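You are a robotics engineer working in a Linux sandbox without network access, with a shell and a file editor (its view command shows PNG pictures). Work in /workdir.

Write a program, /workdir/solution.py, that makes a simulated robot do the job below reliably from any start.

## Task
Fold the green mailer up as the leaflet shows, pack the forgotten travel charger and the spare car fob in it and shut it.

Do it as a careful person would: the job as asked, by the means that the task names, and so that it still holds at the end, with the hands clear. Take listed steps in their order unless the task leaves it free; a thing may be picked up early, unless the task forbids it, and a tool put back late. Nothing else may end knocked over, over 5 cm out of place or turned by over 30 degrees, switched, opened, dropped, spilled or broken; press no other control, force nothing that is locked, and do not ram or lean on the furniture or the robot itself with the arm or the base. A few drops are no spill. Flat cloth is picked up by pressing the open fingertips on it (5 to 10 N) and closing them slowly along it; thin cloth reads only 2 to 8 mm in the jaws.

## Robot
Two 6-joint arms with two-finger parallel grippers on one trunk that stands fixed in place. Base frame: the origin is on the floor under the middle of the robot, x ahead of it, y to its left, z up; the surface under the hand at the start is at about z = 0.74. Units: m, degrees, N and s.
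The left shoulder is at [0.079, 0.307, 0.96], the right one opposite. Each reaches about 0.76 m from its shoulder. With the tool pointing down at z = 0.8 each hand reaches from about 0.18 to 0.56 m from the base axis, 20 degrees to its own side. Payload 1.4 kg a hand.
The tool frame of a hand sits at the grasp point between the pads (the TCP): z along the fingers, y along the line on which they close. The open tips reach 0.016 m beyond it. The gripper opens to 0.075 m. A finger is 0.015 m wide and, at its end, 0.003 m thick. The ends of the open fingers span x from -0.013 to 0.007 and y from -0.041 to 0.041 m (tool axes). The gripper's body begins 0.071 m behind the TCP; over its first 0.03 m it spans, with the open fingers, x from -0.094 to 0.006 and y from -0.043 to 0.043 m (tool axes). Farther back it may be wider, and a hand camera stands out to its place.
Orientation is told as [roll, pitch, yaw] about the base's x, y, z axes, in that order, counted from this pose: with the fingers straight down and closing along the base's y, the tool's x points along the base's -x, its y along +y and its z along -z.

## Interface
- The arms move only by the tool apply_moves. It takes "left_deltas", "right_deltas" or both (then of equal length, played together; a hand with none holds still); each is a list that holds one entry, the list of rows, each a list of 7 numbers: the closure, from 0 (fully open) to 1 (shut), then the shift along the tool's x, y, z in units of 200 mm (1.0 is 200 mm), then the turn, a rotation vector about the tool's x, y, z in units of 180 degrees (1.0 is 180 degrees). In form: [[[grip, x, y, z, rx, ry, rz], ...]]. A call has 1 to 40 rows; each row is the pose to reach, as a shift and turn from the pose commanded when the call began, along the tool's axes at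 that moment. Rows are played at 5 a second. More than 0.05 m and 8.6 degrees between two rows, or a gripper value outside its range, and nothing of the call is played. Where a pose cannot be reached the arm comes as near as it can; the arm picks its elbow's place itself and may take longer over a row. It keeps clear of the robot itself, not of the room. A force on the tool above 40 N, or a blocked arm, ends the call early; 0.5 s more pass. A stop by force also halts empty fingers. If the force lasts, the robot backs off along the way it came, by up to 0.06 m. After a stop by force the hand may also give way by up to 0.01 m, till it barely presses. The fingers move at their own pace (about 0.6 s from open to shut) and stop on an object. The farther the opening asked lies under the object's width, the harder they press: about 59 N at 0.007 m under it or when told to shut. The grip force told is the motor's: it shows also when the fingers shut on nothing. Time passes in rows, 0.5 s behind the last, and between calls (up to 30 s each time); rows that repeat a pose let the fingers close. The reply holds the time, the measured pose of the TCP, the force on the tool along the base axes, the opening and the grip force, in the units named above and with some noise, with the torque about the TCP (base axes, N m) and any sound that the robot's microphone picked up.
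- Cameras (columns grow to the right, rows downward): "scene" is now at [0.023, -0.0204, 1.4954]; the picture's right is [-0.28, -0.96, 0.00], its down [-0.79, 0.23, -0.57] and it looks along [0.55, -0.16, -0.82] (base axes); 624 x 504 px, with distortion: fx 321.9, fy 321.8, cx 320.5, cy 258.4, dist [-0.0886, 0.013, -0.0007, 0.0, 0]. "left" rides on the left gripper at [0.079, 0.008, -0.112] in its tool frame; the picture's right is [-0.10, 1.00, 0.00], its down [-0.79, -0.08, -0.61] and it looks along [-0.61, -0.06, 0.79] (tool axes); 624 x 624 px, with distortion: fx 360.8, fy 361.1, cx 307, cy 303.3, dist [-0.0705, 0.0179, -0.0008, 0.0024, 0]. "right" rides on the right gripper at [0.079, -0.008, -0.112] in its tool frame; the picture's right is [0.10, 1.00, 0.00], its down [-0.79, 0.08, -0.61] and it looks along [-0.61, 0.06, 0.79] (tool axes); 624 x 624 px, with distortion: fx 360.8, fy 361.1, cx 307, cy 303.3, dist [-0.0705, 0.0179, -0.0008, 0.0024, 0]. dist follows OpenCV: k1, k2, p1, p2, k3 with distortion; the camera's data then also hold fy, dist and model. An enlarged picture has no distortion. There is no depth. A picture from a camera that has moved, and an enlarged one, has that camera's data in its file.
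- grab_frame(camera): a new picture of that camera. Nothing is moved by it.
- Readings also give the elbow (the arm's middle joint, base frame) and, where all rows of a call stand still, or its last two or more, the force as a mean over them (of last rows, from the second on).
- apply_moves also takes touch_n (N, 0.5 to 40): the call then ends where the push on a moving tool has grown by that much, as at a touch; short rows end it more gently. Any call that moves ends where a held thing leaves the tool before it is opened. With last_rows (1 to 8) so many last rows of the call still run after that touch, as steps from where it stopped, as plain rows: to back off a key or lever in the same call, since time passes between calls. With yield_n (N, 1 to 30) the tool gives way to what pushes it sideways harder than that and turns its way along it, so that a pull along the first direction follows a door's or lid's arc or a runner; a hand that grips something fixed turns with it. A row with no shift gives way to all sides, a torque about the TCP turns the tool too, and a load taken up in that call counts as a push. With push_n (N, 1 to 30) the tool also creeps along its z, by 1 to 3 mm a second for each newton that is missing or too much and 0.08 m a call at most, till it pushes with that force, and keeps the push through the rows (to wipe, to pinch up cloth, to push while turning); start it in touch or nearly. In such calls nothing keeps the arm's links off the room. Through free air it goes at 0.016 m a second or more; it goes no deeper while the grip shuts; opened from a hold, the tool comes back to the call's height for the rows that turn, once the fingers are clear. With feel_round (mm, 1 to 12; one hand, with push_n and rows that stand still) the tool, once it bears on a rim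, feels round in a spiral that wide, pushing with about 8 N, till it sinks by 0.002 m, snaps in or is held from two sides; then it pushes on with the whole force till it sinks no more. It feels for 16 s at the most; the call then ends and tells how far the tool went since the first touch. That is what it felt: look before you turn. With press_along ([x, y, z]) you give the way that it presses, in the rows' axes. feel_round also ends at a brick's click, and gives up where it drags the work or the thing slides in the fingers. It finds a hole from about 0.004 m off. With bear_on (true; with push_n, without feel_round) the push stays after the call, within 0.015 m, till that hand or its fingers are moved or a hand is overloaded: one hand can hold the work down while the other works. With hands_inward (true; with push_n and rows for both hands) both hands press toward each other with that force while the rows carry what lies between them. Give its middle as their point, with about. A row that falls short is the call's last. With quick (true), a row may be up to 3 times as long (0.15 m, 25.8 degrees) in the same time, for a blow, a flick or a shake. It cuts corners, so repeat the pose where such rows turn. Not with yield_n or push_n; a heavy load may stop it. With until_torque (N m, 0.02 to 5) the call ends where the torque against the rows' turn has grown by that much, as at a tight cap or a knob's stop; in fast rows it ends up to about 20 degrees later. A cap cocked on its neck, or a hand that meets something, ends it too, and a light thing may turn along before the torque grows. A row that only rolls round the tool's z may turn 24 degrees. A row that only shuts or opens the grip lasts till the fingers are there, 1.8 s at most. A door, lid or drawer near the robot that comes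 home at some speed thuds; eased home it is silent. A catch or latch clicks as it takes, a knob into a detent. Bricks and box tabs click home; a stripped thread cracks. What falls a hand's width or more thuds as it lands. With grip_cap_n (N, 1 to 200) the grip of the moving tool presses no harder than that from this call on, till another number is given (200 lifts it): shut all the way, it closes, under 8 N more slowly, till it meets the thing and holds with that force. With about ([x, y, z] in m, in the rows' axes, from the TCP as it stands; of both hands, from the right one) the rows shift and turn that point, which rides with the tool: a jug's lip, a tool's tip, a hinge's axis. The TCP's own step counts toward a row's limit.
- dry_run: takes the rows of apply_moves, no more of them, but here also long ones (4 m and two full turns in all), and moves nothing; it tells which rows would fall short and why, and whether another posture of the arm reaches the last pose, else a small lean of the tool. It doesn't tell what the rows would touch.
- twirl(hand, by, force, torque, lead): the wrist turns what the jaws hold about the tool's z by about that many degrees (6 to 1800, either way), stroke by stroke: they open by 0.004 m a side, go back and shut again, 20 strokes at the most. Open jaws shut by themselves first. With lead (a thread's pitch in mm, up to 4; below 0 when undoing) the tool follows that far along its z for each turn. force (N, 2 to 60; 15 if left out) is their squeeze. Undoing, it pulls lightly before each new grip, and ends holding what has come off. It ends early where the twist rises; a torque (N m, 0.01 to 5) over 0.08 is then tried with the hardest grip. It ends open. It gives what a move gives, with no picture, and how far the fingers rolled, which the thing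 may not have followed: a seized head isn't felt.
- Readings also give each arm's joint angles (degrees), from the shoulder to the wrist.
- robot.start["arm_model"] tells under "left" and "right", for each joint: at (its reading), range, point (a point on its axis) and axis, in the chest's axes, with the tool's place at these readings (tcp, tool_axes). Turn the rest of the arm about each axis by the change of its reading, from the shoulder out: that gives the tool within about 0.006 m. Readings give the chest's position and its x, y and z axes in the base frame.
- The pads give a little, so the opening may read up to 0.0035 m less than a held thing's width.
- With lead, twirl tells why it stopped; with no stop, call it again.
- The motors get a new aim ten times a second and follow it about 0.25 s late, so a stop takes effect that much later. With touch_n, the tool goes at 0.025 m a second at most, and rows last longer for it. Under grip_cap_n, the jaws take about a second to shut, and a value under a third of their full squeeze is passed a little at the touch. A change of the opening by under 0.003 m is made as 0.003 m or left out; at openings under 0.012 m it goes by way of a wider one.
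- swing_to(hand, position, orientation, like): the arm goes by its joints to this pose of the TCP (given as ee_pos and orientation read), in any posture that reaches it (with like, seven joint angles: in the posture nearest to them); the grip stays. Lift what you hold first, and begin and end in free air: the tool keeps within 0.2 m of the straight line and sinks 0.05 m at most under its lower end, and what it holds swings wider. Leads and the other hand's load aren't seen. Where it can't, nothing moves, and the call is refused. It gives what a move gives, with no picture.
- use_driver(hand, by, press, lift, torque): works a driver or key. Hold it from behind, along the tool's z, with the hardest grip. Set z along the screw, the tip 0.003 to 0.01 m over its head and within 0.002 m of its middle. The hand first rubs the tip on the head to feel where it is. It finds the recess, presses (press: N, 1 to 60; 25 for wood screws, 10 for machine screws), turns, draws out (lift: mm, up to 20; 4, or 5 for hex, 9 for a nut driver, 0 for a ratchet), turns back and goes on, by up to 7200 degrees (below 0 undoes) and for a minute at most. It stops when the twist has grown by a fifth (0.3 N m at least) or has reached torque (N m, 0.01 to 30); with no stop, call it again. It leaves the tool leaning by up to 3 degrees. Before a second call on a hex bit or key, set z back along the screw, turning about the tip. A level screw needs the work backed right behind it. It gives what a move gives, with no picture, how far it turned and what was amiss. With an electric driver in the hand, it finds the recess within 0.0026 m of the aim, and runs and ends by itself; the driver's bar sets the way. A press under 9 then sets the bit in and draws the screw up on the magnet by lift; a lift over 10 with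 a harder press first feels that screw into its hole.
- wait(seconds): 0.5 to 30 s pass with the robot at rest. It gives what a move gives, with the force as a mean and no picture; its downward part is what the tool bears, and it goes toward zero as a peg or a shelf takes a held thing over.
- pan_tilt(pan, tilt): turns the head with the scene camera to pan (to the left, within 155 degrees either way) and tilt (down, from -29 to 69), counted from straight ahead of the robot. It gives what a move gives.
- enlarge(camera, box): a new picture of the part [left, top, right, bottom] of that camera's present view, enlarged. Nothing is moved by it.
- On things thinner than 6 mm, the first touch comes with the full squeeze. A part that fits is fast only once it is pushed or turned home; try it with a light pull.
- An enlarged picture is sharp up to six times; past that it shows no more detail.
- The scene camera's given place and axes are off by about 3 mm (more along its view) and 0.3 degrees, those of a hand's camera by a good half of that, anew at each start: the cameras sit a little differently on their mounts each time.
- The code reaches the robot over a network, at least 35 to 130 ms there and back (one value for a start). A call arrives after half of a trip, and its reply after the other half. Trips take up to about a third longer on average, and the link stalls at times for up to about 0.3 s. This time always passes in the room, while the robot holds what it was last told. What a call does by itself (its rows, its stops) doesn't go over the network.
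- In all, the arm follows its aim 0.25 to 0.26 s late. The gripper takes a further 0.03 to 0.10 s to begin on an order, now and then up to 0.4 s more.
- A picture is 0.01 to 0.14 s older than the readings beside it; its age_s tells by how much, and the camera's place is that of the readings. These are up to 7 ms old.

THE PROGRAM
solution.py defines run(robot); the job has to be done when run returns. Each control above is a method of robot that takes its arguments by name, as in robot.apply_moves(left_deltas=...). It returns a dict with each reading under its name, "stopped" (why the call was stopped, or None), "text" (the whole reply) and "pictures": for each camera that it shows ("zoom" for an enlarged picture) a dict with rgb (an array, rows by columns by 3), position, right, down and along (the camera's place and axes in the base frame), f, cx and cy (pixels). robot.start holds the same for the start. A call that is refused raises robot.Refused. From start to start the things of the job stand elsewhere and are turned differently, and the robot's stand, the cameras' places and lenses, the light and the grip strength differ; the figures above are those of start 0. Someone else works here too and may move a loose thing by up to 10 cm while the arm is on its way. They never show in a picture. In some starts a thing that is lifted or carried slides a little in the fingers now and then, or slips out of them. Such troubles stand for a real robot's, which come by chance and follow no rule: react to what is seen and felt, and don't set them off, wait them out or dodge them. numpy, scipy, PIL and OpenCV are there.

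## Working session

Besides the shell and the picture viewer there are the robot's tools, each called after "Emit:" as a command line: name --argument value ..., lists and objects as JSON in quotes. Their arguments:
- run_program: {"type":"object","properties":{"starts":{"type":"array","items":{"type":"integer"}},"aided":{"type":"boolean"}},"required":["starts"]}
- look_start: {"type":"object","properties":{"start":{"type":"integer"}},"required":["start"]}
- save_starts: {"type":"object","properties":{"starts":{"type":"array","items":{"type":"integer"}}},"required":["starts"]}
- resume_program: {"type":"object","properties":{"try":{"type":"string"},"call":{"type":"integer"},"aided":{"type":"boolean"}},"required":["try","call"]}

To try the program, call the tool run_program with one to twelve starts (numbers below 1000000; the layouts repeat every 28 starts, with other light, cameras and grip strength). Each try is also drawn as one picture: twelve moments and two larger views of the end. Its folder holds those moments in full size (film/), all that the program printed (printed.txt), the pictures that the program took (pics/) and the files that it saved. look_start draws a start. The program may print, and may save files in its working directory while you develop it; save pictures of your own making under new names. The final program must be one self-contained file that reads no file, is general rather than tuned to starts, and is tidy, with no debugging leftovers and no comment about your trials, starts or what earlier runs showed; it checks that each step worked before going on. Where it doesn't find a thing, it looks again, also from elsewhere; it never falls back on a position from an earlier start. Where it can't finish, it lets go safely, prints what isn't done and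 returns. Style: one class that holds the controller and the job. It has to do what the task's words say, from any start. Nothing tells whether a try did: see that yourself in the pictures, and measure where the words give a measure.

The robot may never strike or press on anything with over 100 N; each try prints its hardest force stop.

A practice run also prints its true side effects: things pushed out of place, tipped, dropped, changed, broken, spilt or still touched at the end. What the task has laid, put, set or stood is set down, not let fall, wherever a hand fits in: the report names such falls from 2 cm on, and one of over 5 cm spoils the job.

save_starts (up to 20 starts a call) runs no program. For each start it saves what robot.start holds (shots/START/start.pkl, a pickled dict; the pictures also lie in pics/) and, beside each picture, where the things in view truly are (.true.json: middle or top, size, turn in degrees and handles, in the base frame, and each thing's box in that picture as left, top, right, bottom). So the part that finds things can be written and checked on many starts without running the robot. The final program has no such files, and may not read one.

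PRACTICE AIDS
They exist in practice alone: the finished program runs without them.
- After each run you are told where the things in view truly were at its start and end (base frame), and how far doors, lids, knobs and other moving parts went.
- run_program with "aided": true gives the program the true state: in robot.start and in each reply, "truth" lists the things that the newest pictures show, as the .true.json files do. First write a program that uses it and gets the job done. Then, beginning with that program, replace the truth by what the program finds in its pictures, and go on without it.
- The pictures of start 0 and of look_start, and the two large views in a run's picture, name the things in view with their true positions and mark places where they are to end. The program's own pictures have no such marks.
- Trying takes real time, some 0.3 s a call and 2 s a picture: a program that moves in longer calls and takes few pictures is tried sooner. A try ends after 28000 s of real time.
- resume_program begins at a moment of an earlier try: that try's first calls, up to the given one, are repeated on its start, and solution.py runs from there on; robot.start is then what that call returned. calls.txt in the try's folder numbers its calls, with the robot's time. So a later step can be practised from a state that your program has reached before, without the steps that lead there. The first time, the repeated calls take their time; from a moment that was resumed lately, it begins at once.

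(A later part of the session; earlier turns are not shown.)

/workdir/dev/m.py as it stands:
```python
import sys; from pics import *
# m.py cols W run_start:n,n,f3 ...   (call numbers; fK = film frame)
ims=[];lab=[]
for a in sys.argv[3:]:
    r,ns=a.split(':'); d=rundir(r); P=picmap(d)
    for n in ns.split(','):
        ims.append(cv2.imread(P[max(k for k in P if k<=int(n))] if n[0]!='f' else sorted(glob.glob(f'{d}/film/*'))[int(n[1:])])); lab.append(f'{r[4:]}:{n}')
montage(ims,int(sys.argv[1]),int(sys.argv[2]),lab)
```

Emit:
run_program --starts '[26,17,13,4]' --aided true

```text
start 26: the program ran to its end; ended at 257 s after 142 calls; force stops 0; side effects: none; picture: runs/050_start26/film.png
truly, at the start (base frame, m): green mailer middle [0.391, 0.058, 0.741], turned -167.0 degrees; forgotten travel charger middle [0.384, 0.519, 0.75], turned 21.0 degrees; green mailer inside top [0.392, 0.054, 0.743], turned -167.0 degrees; spare car fob middle [0.504, -0.335, 0.748], turned 76.0 degrees; green mailer tuck flap middle [0.449, -0.202, 0.741], turned to -0.0 degrees (shut 90.0, open 0.0); green mailer right lid wing middle [0.323, -0.143, 0.741], turned to 0.0 degrees (shut 90.0, open 0.0); green mailer lid middle [0.43, -0.119, 0.741], turned to -0.0 degrees (shut 90.0, open 0.0)
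truly, at the end (base frame, m): green mailer middle [0.411, -0.007, 0.742], turned -93.0 degrees; forgotten travel charger middle [0.384, 0.519, 0.75], turned 21.0 degrees; green mailer inside top [0.415, -0.008, 0.743], turned -93.0 degrees; spare car fob middle [0.568, -0.325, 0.748], turned -1.0 degrees; green mailer right inner wall middle [0.398, -0.21, 0.742], turned to -0.0 degrees (shut 90.0, open 0.0); green mailer left inner wall middle [0.423, 0.195, 0.742], turned to -0.0 degrees (shut 90.0, open 0.0); green mailer right wall top middle [0.4, -0.174, 0.742], turned to -0.0 degrees (shut 90.0, open 0.0); green mailer left wall top middle [0.421, 0.159, 0.742], turned to 1.0 degrees (shut 90.0, open 0.0); green mailer left front ear middle [0.357, 0.115, 0.773], turned to 0.5 degrees (shut 90.0, open 0.0); green mailer right front ear middle [0.342, -0.122, 0.773], turned to -0.7 degrees (shut 90.0, open 0.0); green mailer right lid wing middle [0.485, -0.122, 0.862], turned to 0.2 degrees (shut 90.0, open 0.0); green mailer right outer wall middle [0.403, -0.137, 0.742], turned to 0.1 degrees (shut 90.0, open 0.0); green mailer left outer wall middle [0.418, 0.122, 0.741], turned to -0.0 degrees (shut 90.0, open 0.0); green mailer right back ear middle [0.467, -0.13, 0.773], turned to -1.0 degrees (shut 90.0, open 0.0); green mailer left lid wing middle [0.498, 0.097, 0.862], turned to 0.1 degrees (shut 90.0, open 0.0)
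truly, parts that move: green mailer tuck flap turns from 90 (shut) to 0 (open) degrees: -0 at the start, -0 to 31.4 on the way, 8.2 at the end; green mailer right lid wing turns from 90 (shut) to 0 (open) degrees: 0 at the start, 0 to 0.2 on the way, 0.2 at the end; green mailer lid turns from 90 (shut) to 0 (open) degrees: -0 at the start, -5.1 to 12 on the way, 0.4 at the end; green mailer front wall turns from 90 (shut) to 0 (open) degrees: 0 at the start, 0 to 141 on the way, 83.1 at the end; green mailer right front ear turns from 90 (shut) to 0 (open) degrees: -0 at the start, -12.3 to 0.1 on the way, -0.7 at the end; green mailer left front ear turns from 90 (shut) to 0 (open) degrees: -0 at the start, -12.3 to 7.5 on the way, 0.5 at the end; green mailer back wall turns from 90 (shut) to 0 (open) degrees: -0 at the start, -0 to 137.9 on the way, 78.8 at the end; green mailer right back ear turns from 90 (shut) to 0 (open) degrees: 0 at the start, -5.9 to 0.3 on the way, -1 at the end
Not done: fold in the left front ear and all after it (it did not work in several tries).
while drawing back, a move was cut short: a pose was out of reach

start 17: the program ran to its end; ended at 312 s after 171 calls; force stops 0; side effects: none; picture: runs/050_start17/film.png
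truly, at the start (base frame, m): green mailer middle [0.456, -0.157, 0.741], turned -103.0 degrees; forgotten travel charger middle [0.638, 0.025, 0.75], turned 28.0 degrees; green mailer inside top [0.46, -0.158, 0.743], turned -103.0 degrees; spare car fob middle [0.55, -0.478, 0.748], turned 73.0 degrees; green mailer right inner wall middle [0.409, -0.354, 0.741], turned to 0.0 degrees (shut 90.0, open 0.0); green mailer right wall top middle [0.418, -0.319, 0.741], turned to 0.0 degrees (shut 90.0, open 0.0); green mailer right front ear middle [0.341, -0.251, 0.741], turned to -0.0 degrees (shut 90.0, open 0.0); green mailer right outer wall middle [0.426, -0.283, 0.741], turned to -0.0 degrees (shut 90.0, open 0.0); green mailer left inner wall middle [0.503, 0.041, 0.741], turned to 0.0 degrees (shut 90.0, open 0.0)
truly, at the end (base frame, m): green mailer middle [0.434, -0.008, 0.742], turned -94.0 degrees; forgotten travel charger middle [0.604, 0.263, 0.75], turned -2.0 degrees; green mailer inside top [0.438, -0.008, 0.743], turned -94.0 degrees; spare car fob middle [0.549, -0.471, 0.748], turned -17.0 degrees; green mailer right inner wall middle [0.42, -0.21, 0.742], turned to -0.0 degrees (shut 90.0, open 0.0); green mailer left inner wall middle [0.447, 0.195, 0.742], turned to -0.0 degrees (shut 90.0, open 0.0); green mailer right wall top middle [0.423, -0.174, 0.742], turned to -0.1 degrees (shut 90.0, open 0.0); green mailer left wall top middle [0.445, 0.159, 0.742], turned to 1.0 degrees (shut 90.0, open 0.0); green mailer left front ear middle [0.38, 0.115, 0.773], turned to 0.5 degrees (shut 90.0, open 0.0); green mailer right front ear middle [0.364, -0.122, 0.773], turned to -0.9 degrees (shut 90.0, open 0.0); green mailer right outer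 wall middle [0.425, -0.137, 0.742], turned to 0.2 degrees (shut 90.0, open 0.0); green mailer right lid wing middle [0.506, -0.123, 0.863], turned to 0.2 degrees (shut 90.0, open 0.0); green mailer left outer wall middle [0.443, 0.122, 0.741], turned to -0.0 degrees (shut 90.0, open 0.0)
truly, parts that move: green mailer right inner wall turns from 90 (shut) to 0 (open) degrees: 0 at the start, 0 to 0 on the way, -0 at the end; green mailer right wall top turns from 90 (shut) to 0 (open) degrees: 0 at the start, -0.1 to 0 on the way, -0.1 at the end; green mailer right front ear turns from 90 (shut) to 0 (open) degrees: -0 at the start, -7.6 to -0 on the way, -0.9 at the end; green mailer right outer wall turns from 90 (shut) to 0 (open) degrees: -0 at the start, -0.6 to 0.4 on the way, 0.2 at the end; green mailer left inner wall turns from 90 (shut) to 0 (open) degrees: 0 at the start, 0 to 0 on the way, -0 at the end; green mailer right back ear turns from 90 (shut) to 0 (open) degrees: 0 at the start, -7.5 to 0.2 on the way, -0.8 at the end; green mailer front wall turns from 90 (shut) to 0 (open) degrees: 0 at the start, 0 to 138.7 on the way, 81.6 at the end; green mailer right lid wing turns from 90 (shut) to 0 (open) degrees: 0 at the start, 0 to 0.2 on the way, 0.2 at the end
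Not done: fold in the left front ear and all after it (it did not work in several tries).
while drawing back, a move was cut short: a pose was out of reach

start 13: the program ran to its end; ended at 162 s after 109 calls; force stops 0; side effects: none; picture: runs/050_start13/film.png
truly, at the start (base frame, m): green mailer middle [0.448, 0.016, 0.741], turned -12.0 degrees; forgotten travel charger middle [0.268, 0.414, 0.75], turned -12.0 degrees; green mailer inside top [0.449, 0.02, 0.743], turned -12.0 degrees; spare car fob middle [0.528, -0.344, 0.748], turned -66.0 degrees; green mailer left back ear middle [0.35, 0.128, 0.741], turned to 0.0 degrees (shut 90.0, open 0.0); green mailer left wall top middle [0.284, 0.05, 0.741], turned to 0.0 degrees (shut 90.0, open 0.0); green mailer left outer wall middle [0.321, 0.043, 0.741], turned to -0.0 degrees (shut 90.0, open 0.0); green mailer left inner wall middle [0.249, 0.057, 0.741], turned to 0.0 degrees (shut 90.0, open 0.0); green mailer left lid wing middle [0.377, 0.215, 0.741], turned to 0.0 degrees (shut 90.0, open 0.0); green mailer back wall middle [0.466, 0.106, 0.741], turned to -0.0 degrees (shut 90.0, open 0.0); green mailer left front ear middle [0.314, -0.048, 0.741], turned to -0.0 degrees (shut 90.0, open 0.0); green mailer lid middle [0.484, 0.193, 0.741], turned to -0.0 degrees (shut 90.0, open 0.0); green mailer tuck flap middle [0.502, 0.277, 0.741], turned to -0.0 degrees (shut 90.0, open 0.0); green mailer front wall middle [0.43, -0.073, 0.741], turned to 0.0 degrees (shut 90.0, open 0.0); green mailer right back ear middle [0.582, 0.08, 0.741], turned to 0.0 degrees (shut 90.0, open 0.0); green mailer right lid wing middle [0.592, 0.171, 0.741], turned to 0.0 degrees (shut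 90.0, open 0.0)
truly, at the end (base frame, m): green mailer middle [0.379, -0.042, 0.742], turned -4.0 degrees; forgotten travel charger middle [0.339, 0.463, 0.75], turned 35.0 degrees; green mailer inside top [0.38, -0.038, 0.743], turned -4.0 degrees; spare car fob middle [0.552, -0.335, 0.748], turned -4.0 degrees; green mailer tuck flap middle [0.4, 0.224, 0.742], turned to 0.0 degrees (shut 90.0, open 0.0); green mailer left lid wing middle [0.284, 0.147, 0.742], turned to 0.1 degrees (shut 90.0, open 0.0); green mailer lid middle [0.393, 0.138, 0.742], turned to 0.0 degrees (shut 90.0, open 0.0); green mailer front wall middle [0.372, -0.132, 0.742], turned to 0.0 degrees (shut 90.0, open 0.0); green mailer left front ear middle [0.254, -0.122, 0.742], turned to 0.1 degrees (shut 90.0, open 0.0)
truly, parts that move: green mailer left back ear turns from 90 (shut) to 0 (open) degrees: 0 at the start, 0 to 0.2 on the way, 0.2 at the end; green mailer left wall top turns from 90 (shut) to 0 (open) degrees: 0 at the start, 0 to 0 on the way, -0 at the end; green mailer left outer wall turns from 90 (shut) to 0 (open) degrees: -0 at the start, -0 to 0.1 on the way, 0.1 at the end; green mailer left inner wall turns from 90 (shut) to 0 (open) degrees: 0 at the start, 0 to 0 on the way, -0 at the end; green mailer left lid wing turns from 90 (shut) to 0 (open) degrees: 0 at the start, 0 to 0.1 on the way, 0.1 at the end; green mailer back wall turns from 90 (shut) to 0 (open) degrees: -0 at the start, -0 to -0 on the way, -0 at the end; green mailer left front ear turns from 90 (shut) to 0 (open) degrees: -0 at the start, -0 to 0.2 on the way, 0.1 at the end; green mailer lid turns from 90 (shut) to 0 (open) degrees: -0 at the start, -0 to -0 on the way, 0 at the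 end
Not done: turn the flat mailer sideways and all after it (it did not work in several tries).

start 4: the program ran to its end; ended at 162 s after 109 calls; force stops 0; side effects: none; picture: runs/050_start4/film.png
truly, at the start (base frame, m): green mailer middle [0.38, -0.023, 0.741], turned -94.0 degrees; forgotten travel charger middle [0.517, 0.191, 0.75], turned -83.0 degrees; green mailer inside top [0.384, -0.023, 0.743], turned -94.0 degrees; spare car fob middle [0.415, -0.405, 0.748], turned -149.0 degrees; green mailer right inner wall middle [0.367, -0.226, 0.741], turned to 0.0 degrees (shut 90.0, open 0.0); green mailer right wall top middle [0.37, -0.19, 0.741], turned to 0.0 degrees (shut 90.0, open 0.0); green mailer right outer wall middle [0.372, -0.153, 0.741], turned to -0.0 degrees (shut 90.0, open 0.0); green mailer right front ear middle [0.283, -0.136, 0.741], turned to -0.0 degrees (shut 90.0, open 0.0); green mailer right back ear middle [0.462, -0.147, 0.741], turned to 0.0 degrees (shut 90.0, open 0.0); green mailer front wall middle [0.29, -0.017, 0.741], turned to 0.0 degrees (shut 90.0, open 0.0); green mailer right lid wing middle [0.553, -0.144, 0.741], turned to 0.0 degrees (shut 90.0, open 0.0); green mailer back wall middle [0.471, -0.029, 0.741], turned to -0.0 degrees (shut 90.0, open 0.0); green mailer left inner wall middle [0.393, 0.18, 0.741], turned to 0.0 degrees (shut 90.0, open 0.0); green mailer lid middle [0.56, -0.035, 0.741], turned to -0.0 degrees (shut 90.0, open 0.0); green mailer left wall top middle [0.391, 0.143, 0.741], turned to 0.0 degrees (shut 90.0, open 0.0); green mailer left front ear middle [0.298, 0.101, 0.741], turned to -0.0 degrees (shut 90.0, open 0.0)
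truly, at the end (base frame, m): green mailer middle [0.377, 0.042, 0.742], turned -172.0 degrees; forgotten travel charger middle [0.558, 0.272, 0.75], turned -4.0 degrees; green mailer inside top [0.377, 0.038, 0.743], turned -172.0 degrees; spare car fob middle [0.412, -0.475, 0.748], turned 152.0 degrees; green mailer tuck flap middle [0.412, -0.222, 0.742], turned to 0.0 degrees (shut 90.0, open 0.0); green mailer right lid wing middle [0.292, -0.152, 0.742], turned to 0.3 degrees (shut 90.0, open 0.0); green mailer front wall middle [0.365, 0.131, 0.742], turned to 0.0 degrees (shut 90.0, open 0.0); green mailer lid middle [0.401, -0.137, 0.742], turned to 0.0 degrees (shut 90.0, open 0.0); green mailer right front ear middle [0.248, 0.115, 0.742], turned to 0.3 degrees (shut 90.0, open 0.0); green mailer left front ear middle [0.483, 0.146, 0.742], turned to 0.3 degrees (shut 90.0, open 0.0)
truly, parts that move: green mailer right inner wall turns from 90 (shut) to 0 (open) degrees: 0 at the start, 0 to 0 on the way, -0 at the end; green mailer right wall top turns from 90 (shut) to 0 (open) degrees: 0 at the start, 0 to 0 on the way, -0 at the end; green mailer right outer wall turns from 90 (shut) to 0 (open) degrees: -0 at the start, -0 to 0.1 on the way, 0 at the end; green mailer right front ear turns from 90 (shut) to 0 (open) degrees: -0 at the start, -0 to 0.3 on the way, 0.3 at the end; green mailer right back ear turns from 90 (shut) to 0 (open) degrees: 0 at the start, 0 to 0.4 on the way, 0.4 at the end; green mailer front wall turns from 90 (shut) to 0 (open) degrees: 0 at the start, 0 to 0.2 on the way, 0 at the end; green mailer right lid wing turns from 90 (shut) to 0 (open) degrees: 0 at the start, 0 to 0.3 on the way, 0.3 at the end; green mailer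 back wall turns from 90 (shut) to 0 (open) degrees: -0 at the start, -0 to -0 on the way, -0 at the end
Not done: turn the flat mailer sideways and all after it (it did not work in several tries).
while drawing back, a move was cut short: a pose was out of reach
```

```bash
cd /workdir; cat > dev/l.sh <<'E'
#!/bin/sh
# l.sh RUN_START FROM [TO] : log lines between step headers
r=${1%_*}; s=${1#*_}; awk -v a="=== $2" -v b="=== ${3:-ZZZ}" 'index($0,a){p=1} index($0,b){p=0} p' /workdir/runs/${r}_start$s/log.txt | grep -v '^  File\|^    \|^Traceback\|END {' | cut -c1-${W:-170}
E
chmod +x dev/l.sh; dev/l.sh 050_4 "turn the flat" | grep -v RELOC | head -44; echo; dev/l.sh 050_13 "turn the flat" | grep LOOK
```

```text
[51 t65] === turn the flat mailer sideways (wall 167)
[52 t69]  l[59,343,53] e[-4,1,5] F[-1,2,1] r[106,438,53] e[-1,-5,1] F[0,1,0] | 
[53 t74]  l[96,434,23] e[0,-1,-3] F[1,0,0] r[69,339,23] e[-2,-1,0] F[2,0,-1] |  x383 y13 yaw-125
[54 t75]  l[176,434,83] e[1,-4,-3] F[0,0,-1] r[149,339,83] e[0,-1,-5] F[0,0,0] | 
[56 t75] LOOK(0.2s) x383(+0.3) y13(-0.1) yaw-125(-0.3) 
[57 t78]  l[89,344,53] e[-1,0,-2] F[0,0,0] r[75,439,53] e[-1,-1,2] F[-3,-2,0] | 
[58 t84]  l[114,432,23] e[2,-2,-3] F[1,-1,0] r[50,337,23] e[-1,-1,-2] F[0,0,0] |  x374 y40 yaw-153
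[59 t85]  l[194,432,83] e[1,-2,-2] F[2,0,-2] r[130,337,83] e[-4,2,0] F[2,1,0] | 
[61 t85] LOOK(0.2s) x375(+1.0) y40(-0.0) yaw-153(+0.2) 
[62 t87]  l[121,350,53] e[0,1,-1] F[2,-1,-1] r[59,409,53] e[-1,1,1] F[-3,-2,1] | 
[63 t92]  l[120,417,23] e[0,-2,-2] F[1,0,-1] r[61,357,23] e[2,-1,-2] F[-2,-1,0] |  y43 yaw-163
[64 t94]  l[200,417,83] e[-1,-2,-4] F[2,0,-1] r[141,357,83] e[1,1,0] F[1,1,-1] | 
[66 t94] LOOK(0.2s) x374(+0.3) y43(-0.5) yaw-163(+0.5) 
[67 t96]  l[126,358,53] e[0,2,-1] F[3,-1,-1] r[60,397,53] e[1,1,4] F[-2,-1,0] | 
[68 t100]  l[122,407,23] e[-1,-3,-1] F[0,0,0] r[64,368,23] e[1,0,-2] F[1,0,0] |  yaw-166
[69 t102]  l[202,407,83] e[-1,-3,-3] F[0,0,-2] r[144,368,83] e[0,0,-1] F[2,2,-2] | 
[71 t102] LOOK(0.2s) x375(+0.0) y43(-0.3) yaw-165(+0.5) 
[72 t104]  l[127,361,53] e[-1,1,0] F[1,0,0] r[61,394,53] e[2,0,1] F[-4,-1,0] | 
[73 t109]  l[123,404,23] e[1,-3,-4] F[0,-1,0] r[65,371,23] e[1,-2,-3] F[-1,0,-2] |  yaw-168
[74 t110]  l[203,404,83] e[0,-5,-4] F[1,0,0] r[145,371,83] e[-2,1,1] F[0,0,-1] | 
[76 t110] LOOK(0.2s) x375(+0.5) y43(+0.1) yaw-168(+0.1) 
[77 t112]  l[127,364,53] e[-3,-2,0] F[2,0,0] r[61,391,53] e[-1,-1,1] F[-3,-2,0] | 
[78 t117]  l[123,401,23] e[0,-3,-1] F[0,0,0] r[65,374,23] e[-1,-2,-2] F[2,0,0] |  x376 yaw-170
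[79 t118]  l[203,401,83] e[1,-4,-6] F[1,0,-2] r[145,374,83] e[2,-1,-4] F[1,1,-1] | 
[81 t118] LOOK(0.2s) x376(-0.1) y42(+0.1) yaw-170(+0.5) 
[82 t120]  l[127,366,53] e[-1,-2,-1] F[0,0,1] r[62,389,53] e[-2,-2,2] F[-2,0,0] | 
[83 t125]  l[123,399,23] e[1,-2,-3] F[0,0,-2] r[65,376,23] e[1,-2,-2] F[0,-1,-1] | 
[84 t126]  l[203,399,83] e[0,-1,-3] F[1,-1,-1] r[145,376,83] e[-1,-1,-3] F[0,1,0] | 
[86 t126] LOOK(0.2s) x376(-0.1) y42(-0.4) yaw-171(+0.1) 
[87 t128]  l[126,367,53] e[0,4,2] F[2,-2,0] r[63,388,53] e[0,-3,1] F[-2,-1,0] | 
[88 t133]  l[124,398,23] e[-1,-3,-2] F[1,0,-1] r[65,377,23] e[0,-1,-2] F[0,0,0] | 
[89 t134]  l[204,398,83] e[1,-3,0] F[0,0,-1] r[145,377,83] e[-2,1,-3] F[1,0,0] | 
[91 t134] LOOK(0.2s) x377(-0.2) y41(-0.6) yaw-171(-0.4) 
[92 t136]  l[126,369,53] e[0,0,2] F[0,0,0] r[63,388,53] e[1,-3,2] F[-2,0,1] | 
[93 t141]  l[124,397,23] e[-1,-3,-2] F[0,-2,-1] r[65,378,23] e[1,-3,-3] F[0,-1,0] |  y41 yaw-172
[94 t142]  l[204,397,83] e[-1,-4,-1] F[-1,0,0] r[145,378,83] e[4,-2,-1] F[0,0,-1] | 
[96 t142] LOOK(0.2s) x377(+0.2) y41(+0.1) yaw-172(+0.2) 
[97 t144]  l[126,369,53] e[-1,-1,4] F[1,0,0] r[63,388,53] e[-1,-3,1] F[-4,-2,1] | 
[98 t149]  l[124,396,23] e[0,-3,-2] F[0,0,-1] r[65,378,23] e[0,-2,-2] F[0,0,-1] | 
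[99 t150]  l[204,396,83] e[0,1,-2] F[1,0,0] r[145,378,83] e[-1,1,-4] F[3,1,0] | 
[101 t150] LOOK(0.2s) x377(+0.1) y41(-0.7) yaw-172(-0.3) 
[101 t150] WITHDRAW
RuntimeError: it did not work in several tries
[108 t161]   !! right hand out of reach, approached as far as the arm can: row 3 (row 3: joint 4 at its end (1 is at the shoulder); short by 0.018 m and 0.0 degrees)

[56 t76] LOOK(0.2s) x387(+6.9) y-37(+2.2) yaw-6(-0.2) F-3(-3)
[61 t84] LOOK(0.2s) x387(+7.0) y-39(+1.9) yaw-5(+0.3) F-3(-3)
[66 t93] LOOK(0.2s) x387(+6.8) y-39(+1.8) yaw-5(+0.3) F-3(-3)
[71 t101] LOOK(0.2s) x387(+6.6) y-40(+1.4) yaw-4(+0.6) F-3(-3)
[76 t109] LOOK(0.2s) x387(+6.6) y-40(+1.5) yaw-4(+0.6) F-3(-3)
[81 t117] LOOK(0.2s) x387(+6.5) y-40(+1.5) yaw-4(+0.6) F-3(-3)
[86 t125] LOOK(0.2s) x386(+6.0) y-40(+1.4) yaw-4(+0.7) F-3(-3)
[91 t133] LOOK(0.2s) x386(+6.0) y-40(+1.3) yaw-4(+0.8) F-3(-3)
[96 t141] LOOK(0.2s) x386(+6.8) y-40(+2.2) yaw-4(-0.2) F-3(-3)
[101 t149] LOOK(0.2s) x386(+6.8) y-40(+2.2) yaw-4(-0.1) F-3(-3)
```

```bash
cd /workdir; dev/l.sh 050_26 "turn the flat" | head -120
```

```text
[41 t49] === turn the flat mailer sideways (wall 138)
[42 t53]  l[145,383,53] e[1,0,1] F[1,1,1] r[43,411,53] e[0,0,1] F[-4,-1,0] | 
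[43 t58]  l[117,395,23] e[2,-1,-3] F[1,-1,-1] r[71,367,23] e[3,-1,-3] F[-2,0,0] |  x383 y34 yaw-177
[44 t59]  l[197,395,83] e[1,-2,-3] F[2,0,-1] r[151,367,83] e[1,-2,-3] F[1,1,-2] | 
[45 t59] RELOCATE x387(+4.4) y38(+3.8) yaw-177(-0.0) F-6(-6)
[46 t59] LOOK(0.2s) x386(+3.3) y37(+3.1) yaw-177(-0.2) F-6(-6)
[46 t59] === learn where the hands are over it (wall 164)
[47 t62]  l[200,390,70] e[0,0,0] F[0,0,0] r[200,390,70] e[0,0,1] F[0,0,0] | 
[50 t66]  l[170,400,120] e[0,-1,-1] F[1,0,1] r[170,400,120] e[0,-1,-1] F[1,0,0] | 
[53 t70]  l[110,380,110] e[-1,0,1] F[2,0,0] r[110,380,110] e[0,-1,0] F[0,0,0] | 
[56 t73]  l[270,375,175] e[1,0,0] F[-1,0,-1] r[270,375,175] e[1,0,0] F[2,-1,1] | 
[57 t73] LOOK(0.2s) x386(+3.4) y37(+3.0) yaw-177(-0.2) F-6(-6)
[57 t73] cal left [-0.6  0.5 -0.4 -0.2 -0.7  2.8  0.6  6.7 -3.   1.  -1.  -1.1 -0.2 -0.1  0. ] misfit [1.  0.5 0.7 0.4 1.8 0.6 0.7 1. ]
[57 t73] cal right [ 0.2 -0.4  0.6  1.3  2.1 -0.4  8.1  6.5 -5.8  0.8  0.3 -0.5 -0.  -0.1 -0. ] misfit [0.6 0.5 0.5 0.8 1.  1.3 0.7 2. ]
[58 t73] LOOK(0.2s) x386(+3.4) y37(+3.0) yaw-177(-0.2) F-6(-6)
[58 t73] === kink the front wall (wall 202)
[59 t75]  l[124,0,30] e[1,0,2] F[-4,2,0] | 
[60 t76]  l[124,0,0] e[2,0,-2] F[1,0,0] | 
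[60 t76]   table dz 2.4
[61 t77]  l[115,0,0] e[-3,1,0] F[-2,0,1] |  y30
[62 t79]  l[36,0,3] e[2,-2,-7] F[0,-4,26] |  y27
[63 t85]  l[36,0,3] e[2,-2,-7] F[1,-3,27] w72.6 | 
[64 t87]  l[37,0,3] e[-2,-1,-6] F[1,-1,27] w68.8 |  F30
[65 t90]  l[41,0,23] e[1,-2,-4] F[0,1,-1] |  x385 F10
[66 t91]  l[270,375,175] e[0,0,-2] F[-1,0,0] | 
[67 t91] LOOK(0.6s) x387(+2.0) y30(+4.0) yaw-178(+0.3) F22(+12) LFE-3(-3)
[67 t91] === kink the tuck flap (wall 250)
[68 t93]  r[304,0,30] e[0,0,2] F[-3,-1,0] | 
[69 t95]  r[304,0,0] e[1,-1,-2] F[0,0,1] | 
[69 t95]   table dz 1.9
[70 t96]  r[295,0,0] e[-3,-1,-1] F[0,0,0] |  y30
[71 t98]  r[216,0,3] e[1,-2,-7] F[0,4,25] |  y34
[72 t103]  r[216,0,3] e[2,-2,-7] F[1,4,26] w72.6 | 
[73 t105]  r[217,0,3] e[-3,-2,-6] F[1,-1,25] w68.2 |  T31
[74 t108]  r[221,0,23] e[1,-1,-2] F[3,0,-2] |  T12
[75 t109]  r[270,375,175] e[1,-1,-3] F[0,2,0] | 
[76 t109] LOOK(0.7s) x386(+2.5) y37(+3.3) yaw-178(+0.4) F22(+11) T10(-1) LFE-3(-3)
[76 t109] === raise the back wall (wall 293)
[77 t112]  l[30,0,43] e[0,1,1] F[-2,1,1] | 
[78 t114]  l[30,0,3] e[3,-3,-5] F[0,2,15] | 
[79 t116]  r[310,0,48] e[1,0,1] F[-2,2,1] | 
[80 t118]  r[310,0,2] e[2,1,-4] F[0,0,0] | 
[80 t118]   table dz 3.6
[81 t119]  r[281,0,5] e[4,-1,-2] F[1,-2,0] | 
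[82 t121]  r[190,0,78] e[3,-3,-8] F[1,-1,-1] |  L12 B20
[83 t124]  r[36,0,163] e[1,-2,-4] F[2,-2,0] |  L10 B92
[84 t127]  r[108,0,19] e[0,1,2] F[1,0,-1] |  L1 B37
[85 t130]  r[15,0,31] e[11,-4,0] F[-1,-6,7] |  B137 RBE-4 LBE-4
[87 t142]  r[89,0,43] e[0,0,1] F[-3,1,1] |  B79 RBE-1 LBE-1
[88 t143]  r[240,0,90] e[-1,-1,-1] F[2,-1,0] l[60,0,63] e[1,-1,-3] F[3,-1,-2] | 
[89 t145]  l[270,375,175] e[1,0,-2] F[-1,-1,-1] r[270,375,175] e[0,0,-1] F[-1,0,-1] | 
[90 t145] LOOK(0.6s) x385(+0.6) y38(+2.7) yaw-178(-0.6) F16(+6) B80(+1) T12(-0)
[90 t145] === raise the front wall (wall 388)
[91 t149]  r[10,-20,150] e[-1,1,3] F[0,1,0] | 
[92 t150]  r[15,-20,47] e[-2,0,2] F[0,1,1] | 
[93 t153]  r[15,-20,7] e[-2,-4,1] F[-2,0,14] | 
[94 t155]  l[139,-25,48] e[0,0,1] F[-3,0,1] | 
[95 t156]  l[139,-25,2] e[3,0,-3] F[0,0,0] | 
[95 t156]   table dz 3.3
[96 t158]  l[110,-25,5] e[5,0,-4] F[1,6,1] | 
[97 t161]  l[13,-25,32] e[7,-2,2] F[-3,8,9] |  F140 RFE-9 LFE-9
[99 t173]  l[90,-25,45] e[0,1,0] F[1,0,0] |  F83 RFE-1 LFE-1
[100 t174]  l[160,-20,80] e[-1,-2,-1] F[2,0,-1] r[10,-20,42] e[3,-2,-2] F[0,1,-1] |  x382 y32
[101 t177]  r[200,-20,210] e[0,1,1] F[-2,0,-2] | 
[102 t179]  l[270,375,175] e[1,-2,-2] F[1,-1,0] r[270,375,175] e[-1,0,1] F[0,0,-1] | 
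[103 t179] LOOK(0.6s) x383(+0.8) y35(+3.5) yaw-177(-0.5) F84(+1) B77(-0) T12(-0)
[103 t179] === turn the mailer to the front (wall 463)
[104 t183]  r[10,-30,268] e[1,-1,1] F[-2,-4,-1] | 
[105 t185]  r[30,-62,42] e[0,-1,3] F[0,-1,1] | 
[106 t187]  r[30,-58,43] e[2,0,-2] F[0,0,0] w2.2 |  y30 F89 B76
[107 t190]  r[30,328,44] e[0,0,1] F[-2,-1,-1] w2.2 |  y1 yaw-90 tilt4 F86
[108 t192]  r[30,-57,120] e[0,-1,-3] F[-1,0,0] |  tilt0 F83
[109 t194]  r[270,375,175] e[0,-2,0] F[-2,1,0] | 
[110 t194] LOOK(0.6s) x385(+3.1) y5(+3.7) yaw-90(+0.1) F81(-2) B75(+1) T12(-0)
[110 t194] === fold in the left front ear (wall 496)
[111 t198]  r[58,67,164] e[1,1,-2] F[-3,-1,1] | 
[112 t199]  r[58,67,164] e[0,0,-1] F[1,1,1] w2.2 |  x378 T3 B84
[113 t201]  r[58,67,164] e[1,0,-3] F[2,0,5] w2.2 | 
[114 t201] LOOK(0.2s) x382(+3.6) y4(+3.2) yaw-90(+0.0) F81(-2) B84(+0)
[115 t205]  l[123,-81,22] e[1,1,2] F[0,1,0] | 
[116 t207]  l[65,-32,22] e[3,-21,-4] F[-2,0,1] |  x388 y-2 F110 LFE7 B86
[118 t215]  l[183,-32,57] e[2,-2,-2] F[-2,0,0] |  x393 y0 L-0 LFE1 B88
[119 t216]  l[270,375,175] e[-1,-2,-2] F[0,0,-1] |  F83
[120 t216] LOOK(0.7s) x395(+3.4) y3(+2.8) yaw-91(+0.2) F82(-2) B88(-0)
[121 t216] LOOK(0.2s) x395(+3.1) y3(+2.9) yaw-91(+0.2) F82(-2) B88(-0)
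[122 t219]  l[123,-80,22] e[0,2,2] F[0,0,2] | 
[123 t222]  l[62,-35,22] e[1,-20,-4] F[0,2,0] |  x402 y-3 L-2 F110 LFE8 B91
[125 t230]  l[183,-32,57] e[1,-2,-2] F[0,-1,-1] |  x407 y-1 LFE1
[126 t231]  l[270,375,175] e[-1,-3,-3] F[-1,0,0] |  F83
[127 t231] LOOK(0.6s) x410(+3.5) y2(+3.1) yaw-91(+0.2) F81(-2) B93(+0) L-3(+1)
[128 t231] LOOK(0.2s) x410(+3.4) y2(+3.1) yaw-91(+0.3) F81(-2) B93(+0) L-2(+1)
[129 t234]  l[123,-80,22] e[-1,1,1] F[1,1,1] | 
[130 t236]  l[59,-38,22] e[1,-23,-7] F[0,1,0] |  x414 y-4 L-4 F108 LFE7 B95
[132 t244]  l[183,-32,57] e[1,-1,-2] F[0,0,-1] |  x417 y-2 LFE0
[133 t245]  l[270,375,175] e[0,-2,-3] F[0,0,-1] |  F83
[134 t245] LOOK(0.7s) x421(+3.7) y1(+3.7) yaw-91(+0.0) F81(-2) B96(+0) L-4(+1)
[134 t245] WITHDRAW
RuntimeError: it did not work in several tries
[141 t256]   !! right hand out of reach, approached as far as the arm can: row 5 (row 5: joint 4 at its end (1 is at the shoulder); short by 0.008 m and 0.0 degrees)
```

```bash
cd /workdir; grep -n "^def " dev/prim.py; sed -n '/^def ears/,/^def side/p' dev/prim.py | head -70; tail -22 runs/034_start26/solution.py; python3 dev/m.py 3 520 050_26:114,120 050_26:f10
```

```text
3:def d2(a): return A(np.cos(np.radians(a)),np.sin(np.radians(a)),0)
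4:def tool(cam,tau=0,n=None,sig=0):
8:def hold(b,h,u,v,R,N=12,up=40):
10:def edge_lift(b,h,E,n,cam,r,top,sig=0,rad=5,tan=1.5,k=0.,log=True):
22:def pry(b,h,E,n,cam,top,sig=0,press=24,cap=10,step=9):
39:def front_arc(b,a,F=True,u=60,sig=25,tau=20):
43:def front_arc(b,a,F=True,u=32,sig=33,tau=20):
48:def wrap(a): return (a+np.pi)%(2*np.pi)-np.pi
49:def drag(b,goal,N=7,tol=(.008,3),gain=1.35):
60:def tipW(n,cam,a,z,tau,w=0,F=None,g=1,sig=0,pt=None):
62:def wedge(b,h,n,cam,edge,tau=55,deep=14,w=0):
66:def away(b,*hs,z=.95):
68:def chain_pt(angs,lens,hinge,s):
75:def back_wall(b):
88:def front_wall(b):
100:def pinchW(h,z=42,g=1,u=30,sig=35,F=None): return ((SG[h]*u,-57.5,z),tool(90-SG[h]*90,sig=sig),g,None,F)
101:def moved_W(W,R,c,d=0): return (R@(np.array(W[0],float)-c)+c+d,R@W[1],*W[2:])
102:def turn(b,goal):
109:def need(b,ok,what):
111:def pry(b,h,E,n,cam,top=25,press=27,t0=4.2):
127:def side(h,W):
132:def sgo(b,h,path,**kw): return b.go(**{h:[side(h,W) for W in path]},**kw)
133:def ear_W(back,phi,F=0,gap=0,z=22,wall=80):
138:def ears(b,h,hold=5):
148:def rollW(angs,s,tau,w,F=0,sig=25,v=0,gap=0):
152:def side_up(b,h):
163:def lidW(B=90,g=1,F=None,back=0,lid=0,dv=0):
166:def side_up(b,h,W0,sig=35):
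177:def ears(b,h,hold=5,top=(137,145)):
187:def roll_in(b,h,G):
193:def cornerW(g=1,F=None,back=0):
195:def tuckW(T,g=1,F=None,back=0,lid=0,sig=65):
197:def wing_W(phi,F=0,gap=0):
200:def lid_pt(L,T,d,gap=0):
202:def item(b,name):
205:def pack(b,h,P,yaw,width):
210:def corner(b,h):
212:def wing(b,h,top=153):
217:def tuck(b,h):
221:def pushW(L,T,N=0,gap=0,d=34,u=0):
223:def stopW(gap=0,F=0,up=0): return ((-15,59+5.5+gap,48+up),tool(0,12,90,45),1,None,(0,-F,0))
224:def shut(b,h):
237:def edgeW(L,T,sig,F=0,gap=0,c=16):
242:def topW(L,N=0,gap=0,s=88,tau=None):
245:def shut(b,h):
def ears(b,h,hold=5):
    S=h[0].upper()
    for back in (0,1):
        E=lambda *a,**k: ear_W(back,*a,wall=76 if back else 90,**k); nm=S+'FB'[back]+'E'
        W=E(0,gap=14); up=lambda W,d:(W[0]+d,*W[1:3])
        sgo(b,h,[up(W,A(50,0,40)),up(W,A(25,0,8)),W] if back else [up(W,A(10,0,70)),W],v=.2); b.say('at',[h])
        sgo(b,h,[E(a,a/80) for a in (0,30,60,90)],v=.1); b.say('90',[h]); b.expect(**{nm:135})
        sgo(b,h,[E(a,a/75) for a in (115,145)],v=.08); b.say('140',[h])
        b.call('wait',seconds=hold); b.say('held',[h]); b.expect(**{nm:80})
        sgo(b,h,[E(a) for a in (115,90,65)]+[up(E(65),A(60,0,40 if back else 15))]+([] if back else [((200,60,60),tool(-90,60,0),1)]),v=.15); b.say('back',[h])
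def rollW(angs,s,tau,w,F=0,sig=25,v=0,gap=0):
    p,t=chain_pt(angs,(67.1,6.9,70),96.2,74+s); nrm=A(np.sin(t),-np.cos(t)); R=tool(-90,tau,0,sig); sy=np.sign(R[0,1]); y=A(R[0,1],R[2,1])*sy
    k=3*(nrm@y>0); p=p+gap*nrm
    return (A(p[0],v,p[1]),R,1-w/75,(.005*(sig>3),-sy*(w/2+k)/1000,TIP),A(-nrm[0],0,-nrm[1])*F)
def side_up(b,h):
def ears(b,h,hold=5,top=(137,145)):
    S=h[0].upper()
    for back in (1,0):
        E=lambda *a,**k: ear_W(back,*a,wall=87,**k); nm=S+'FB'[back]+'E'
        W=E(0,gap=14); up=lambda W,d:(W[0]+d,*W[1:3])
        sgo(b,h,[up(W,A(70,0,30)),up(W,A(25,0,8)),W] if back else [up(W,A(10,0,70)),W],v=.2); b.say('at',[h])
        sgo(b,h,[E(a,a/80) for a in (0,30,60,90)],v=.1); b.say('90',[h]); b.expect(**{nm:135})
        sgo(b,h,[E(a,a/75) for a in (115,top[back])],v=.08); b.say('140',[h])
        b.call('wait',seconds=hold); b.say('held',[h]); b.expect(**{nm:80})
        sgo(b,h,[E(a) for a in (115,90,65)]+[up(E(65),A(60,0,40 if back else 15))]+([((190,-60,90),tool(0,sig=47),1)] if back else [((230,-20,60),tool(-90,55,0),1)]),v=.15); b.say('back',[h])
def roll_in(b,h,G):
    G([((90,46,44),52,12,75,1.1),((90,57,55),52,8,75,1.3),((90,68,66),52,4,55,1.5),((90,80,78),52,0,32,1.5)],v=.06); b.say('248',[h])
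    b.smooth=0; W=rollW((90,90,90),52,0,9,sig=35); sgo(b,h,[(W[0],W[1],1,W[3])]*2,grip_cap_n=200); b.say('squeeze',[h]); print(b.last[h+'_grip_width'])
    P,R=b.true(h); b.go(**{h:[(P,R,1,None,(0,0,-6)),(P-A(0,0,5),R,1,None,(0,0,-17))]},grip_cap_n=10,v=.06); b.say('seat',[h]); print(b.last[h+'_grip_width'])
    P,R=b.true(h); return P,R
HB=A(0,57.5,68.6); HT=A(0,57.5,180.3)
def cornerW(g=1,F=None,back=0):
    R=tool(0,sig=45); return (A(58,57.5,164)-R[:,2]*back,R,g,None,F)
def tuckW(T,g=1,F=None,back=0,lid=0,sig=65):
    R=tool(0,sig=sig); return moved_W(moved_W((A(55,57.5,202)-R[:,2]*back,R,g,None,F),rx(T),HT),rx(lid),HB)
def wing_W(phi,F=0,gap=0):
    t=np.radians(phi); rho=np.interp(phi,[0,140],[36,44]); e=A(np.cos(t),-np.sin(t),0); nrm=A(np.sin(t),np.cos(t),0)
    return (A(84.8,57.5,134)+rho*e+(5.5+gap)*nrm,tool(-90,60,0,np.interp(phi,[70,150],[0,32])),1,None,-F*nrm)
def lid_pt(L,T,d,gap=0):
    p,t=chain_pt((90,L,T),(67.1,111.7,70),57.5,178.8+d); n=A(0,np.sin(t),-np.cos(t)); return A(0,*p)+gap*n,n
def item(b,name):
    for t in b.truth or b.r.start['truth']:
        if name in t['name']: return b.RB.T@(A(*t['centre'])-b.oB)*1000*A(1,1,0),t['yaw']-np.degrees(b.B[2])
def pack(b,h,P,yaw,width):
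    az=min((yaw,yaw+180),key=lambda a:abs(wrap(np.radians(a+90)))); R=tool(az,sig=30); R2=tool(-90,sig=30); Q=A(SG[h]*31,4,0); G=lambda p,**k:b.go(**{h:p},**k)
    G([(P+130*Z,R,0),(P+40*Z,R,0)],v=.22); G([(P+7*Z,R,0)],v=.08); G([(P+7*Z,R,1)],grip_cap_n=25); b.say('grip',[h]); print(b.last[h+'_grip_width'])
    G([(P+110*Z,R,1),((SG[h]*200,-15,120),R2,1),(Q+A(0,-10,110),R2,1),(Q+40*Z,R2,1)],v=.18); G([(Q+10*Z,R2,1,None,(0,0,-2))],v=.06); b.say('down',[h]); g=1-(width+10)/75
    G([(Q+10*Z,R2,g)]*2+[(Q+A(0,-5,110),R2,g),(A(SG[h]*230,-10,170),tool(90-SG[h]*90,sig=30),g)],v=.15); b.say('packed',[h])
def corner(b,h):
    sgo(b,h,[((190,40,230),tool(0,sig=45),.1),cornerW(.1,back=85),cornerW(.1)],v=.2); sgo(b,h,[cornerW(),cornerW(F=(0,0,-5))],grip_cap_n=200); b.say('corner',[h]); print(b.last[h+'_grip_width'])
def wing(b,h,top=153):
    up=lambda W,d:(W[0]+d,*W[1:3]); W=wing_W(0,gap=14)
    sgo(b,h,[((220,60,170),W[1],1),up(W,A(45,4,10)),W],v=.2); b.say('at',[h])
    sgo(b,h,[wing_W(a,1+a/55) for a in (0,30,60,90,120,top)],v=.1); b.say('bent'); b.call('wait',seconds=5)
    sgo(b,h,[wing_W(a) for a in (120,90,70)]+[up(wing_W(70),A(70,0,30))],v=.15); b.say('back'); b.expect(**{h[0].upper()+'W':90})
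def tuck(b,h):
    sgo(b,h,[cornerW(.6),cornerW(.6),tuckW(3,.6),tuckW(3,1),tuckW(3,F=(0,0,-5))],v=.1); b.say('tuck',[h])
    sgo(b,h,[tuckW(T,lid=-T/8,F=(0,1,-6)) for T in (20,40,60,84)],v=.1); b.say('rolled',[h]); b.call('wait',seconds=5)
    sgo(b,h,[tuckW(62,lid=-5),tuckW(45),tuckW(45,.6),tuckW(45,.6),tuckW(45,.6,back=70)],v=.12); b.say('let go',[h]); b.expect(T=45)
def pushW(L,T,N=0,gap=0,d=34,u=0):
    p,n=lid_pt(L,T,d,4.5+gap); return (p+A(u,0,0),tool(0,np.interp(L+T,[70,160],[0,30]),-90,40),1,None,-N*n)
def stopW(gap=0,F=0,up=0): return ((-15,59+5.5+gap,48+up),tool(0,12,90,45),1,None,(0,-F,0))
def shut(b,h):
    o=OTHER[h]; S=lambda p,q,**k:b.go(**{h:[side(h,W) for W in p],o:[side(o,W) for W in q]},**k)
    W=pushW(0,45,gap=15); sgo(b,h,[(W[0]+A(110,0,40),*W[1:3]),(W[0]+A(0,0,25),*W[1:3]),W],v=.2); b.say('over',[h])
    sgo(b,h,[pushW(0,45),pushW(14,47,.6),pushW(28,50,.8)],v=.06); b.say('L28',[h]); b.expect(L=52,T=62)
    sgo(b,h,[pushW(42,54,1),pushW(52,62,1.4)],v=.06); b.say('L52',[h])
    sgo(b,o,[((190,110,120),stopW()[1],1),stopW(30,up=20),stopW(10),stopW()],v=.2); b.say('stop',[o])
    S([pushW(53,80,3),pushW(53,97,4),pushW(53,115,4.8)],[stopW(F=1),stopW(F=2.5),stopW(F=3.5)],v=.06); b.say('T115')
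    S([pushW(60,115,4.8),pushW(67,112,4.5)],[stopW(F=3.5)],v=.05); b.say('in'); b.expect(L=67,T=104)
import sys; sys.path.insert(0,'/workdir/dev')
from prim import *
def body(b):
    b.fix()
    sgo(b,'left',[((230,-70,150),tool(-45,sig=30),1)])
    ears(b,'left'); b.zoom(b.oB+A(0,0,.05),.2)
run=main(body,26,('033',70))
if __name__=='__main__':
    os.chdir('/tmp'); run(Fake(26))
```

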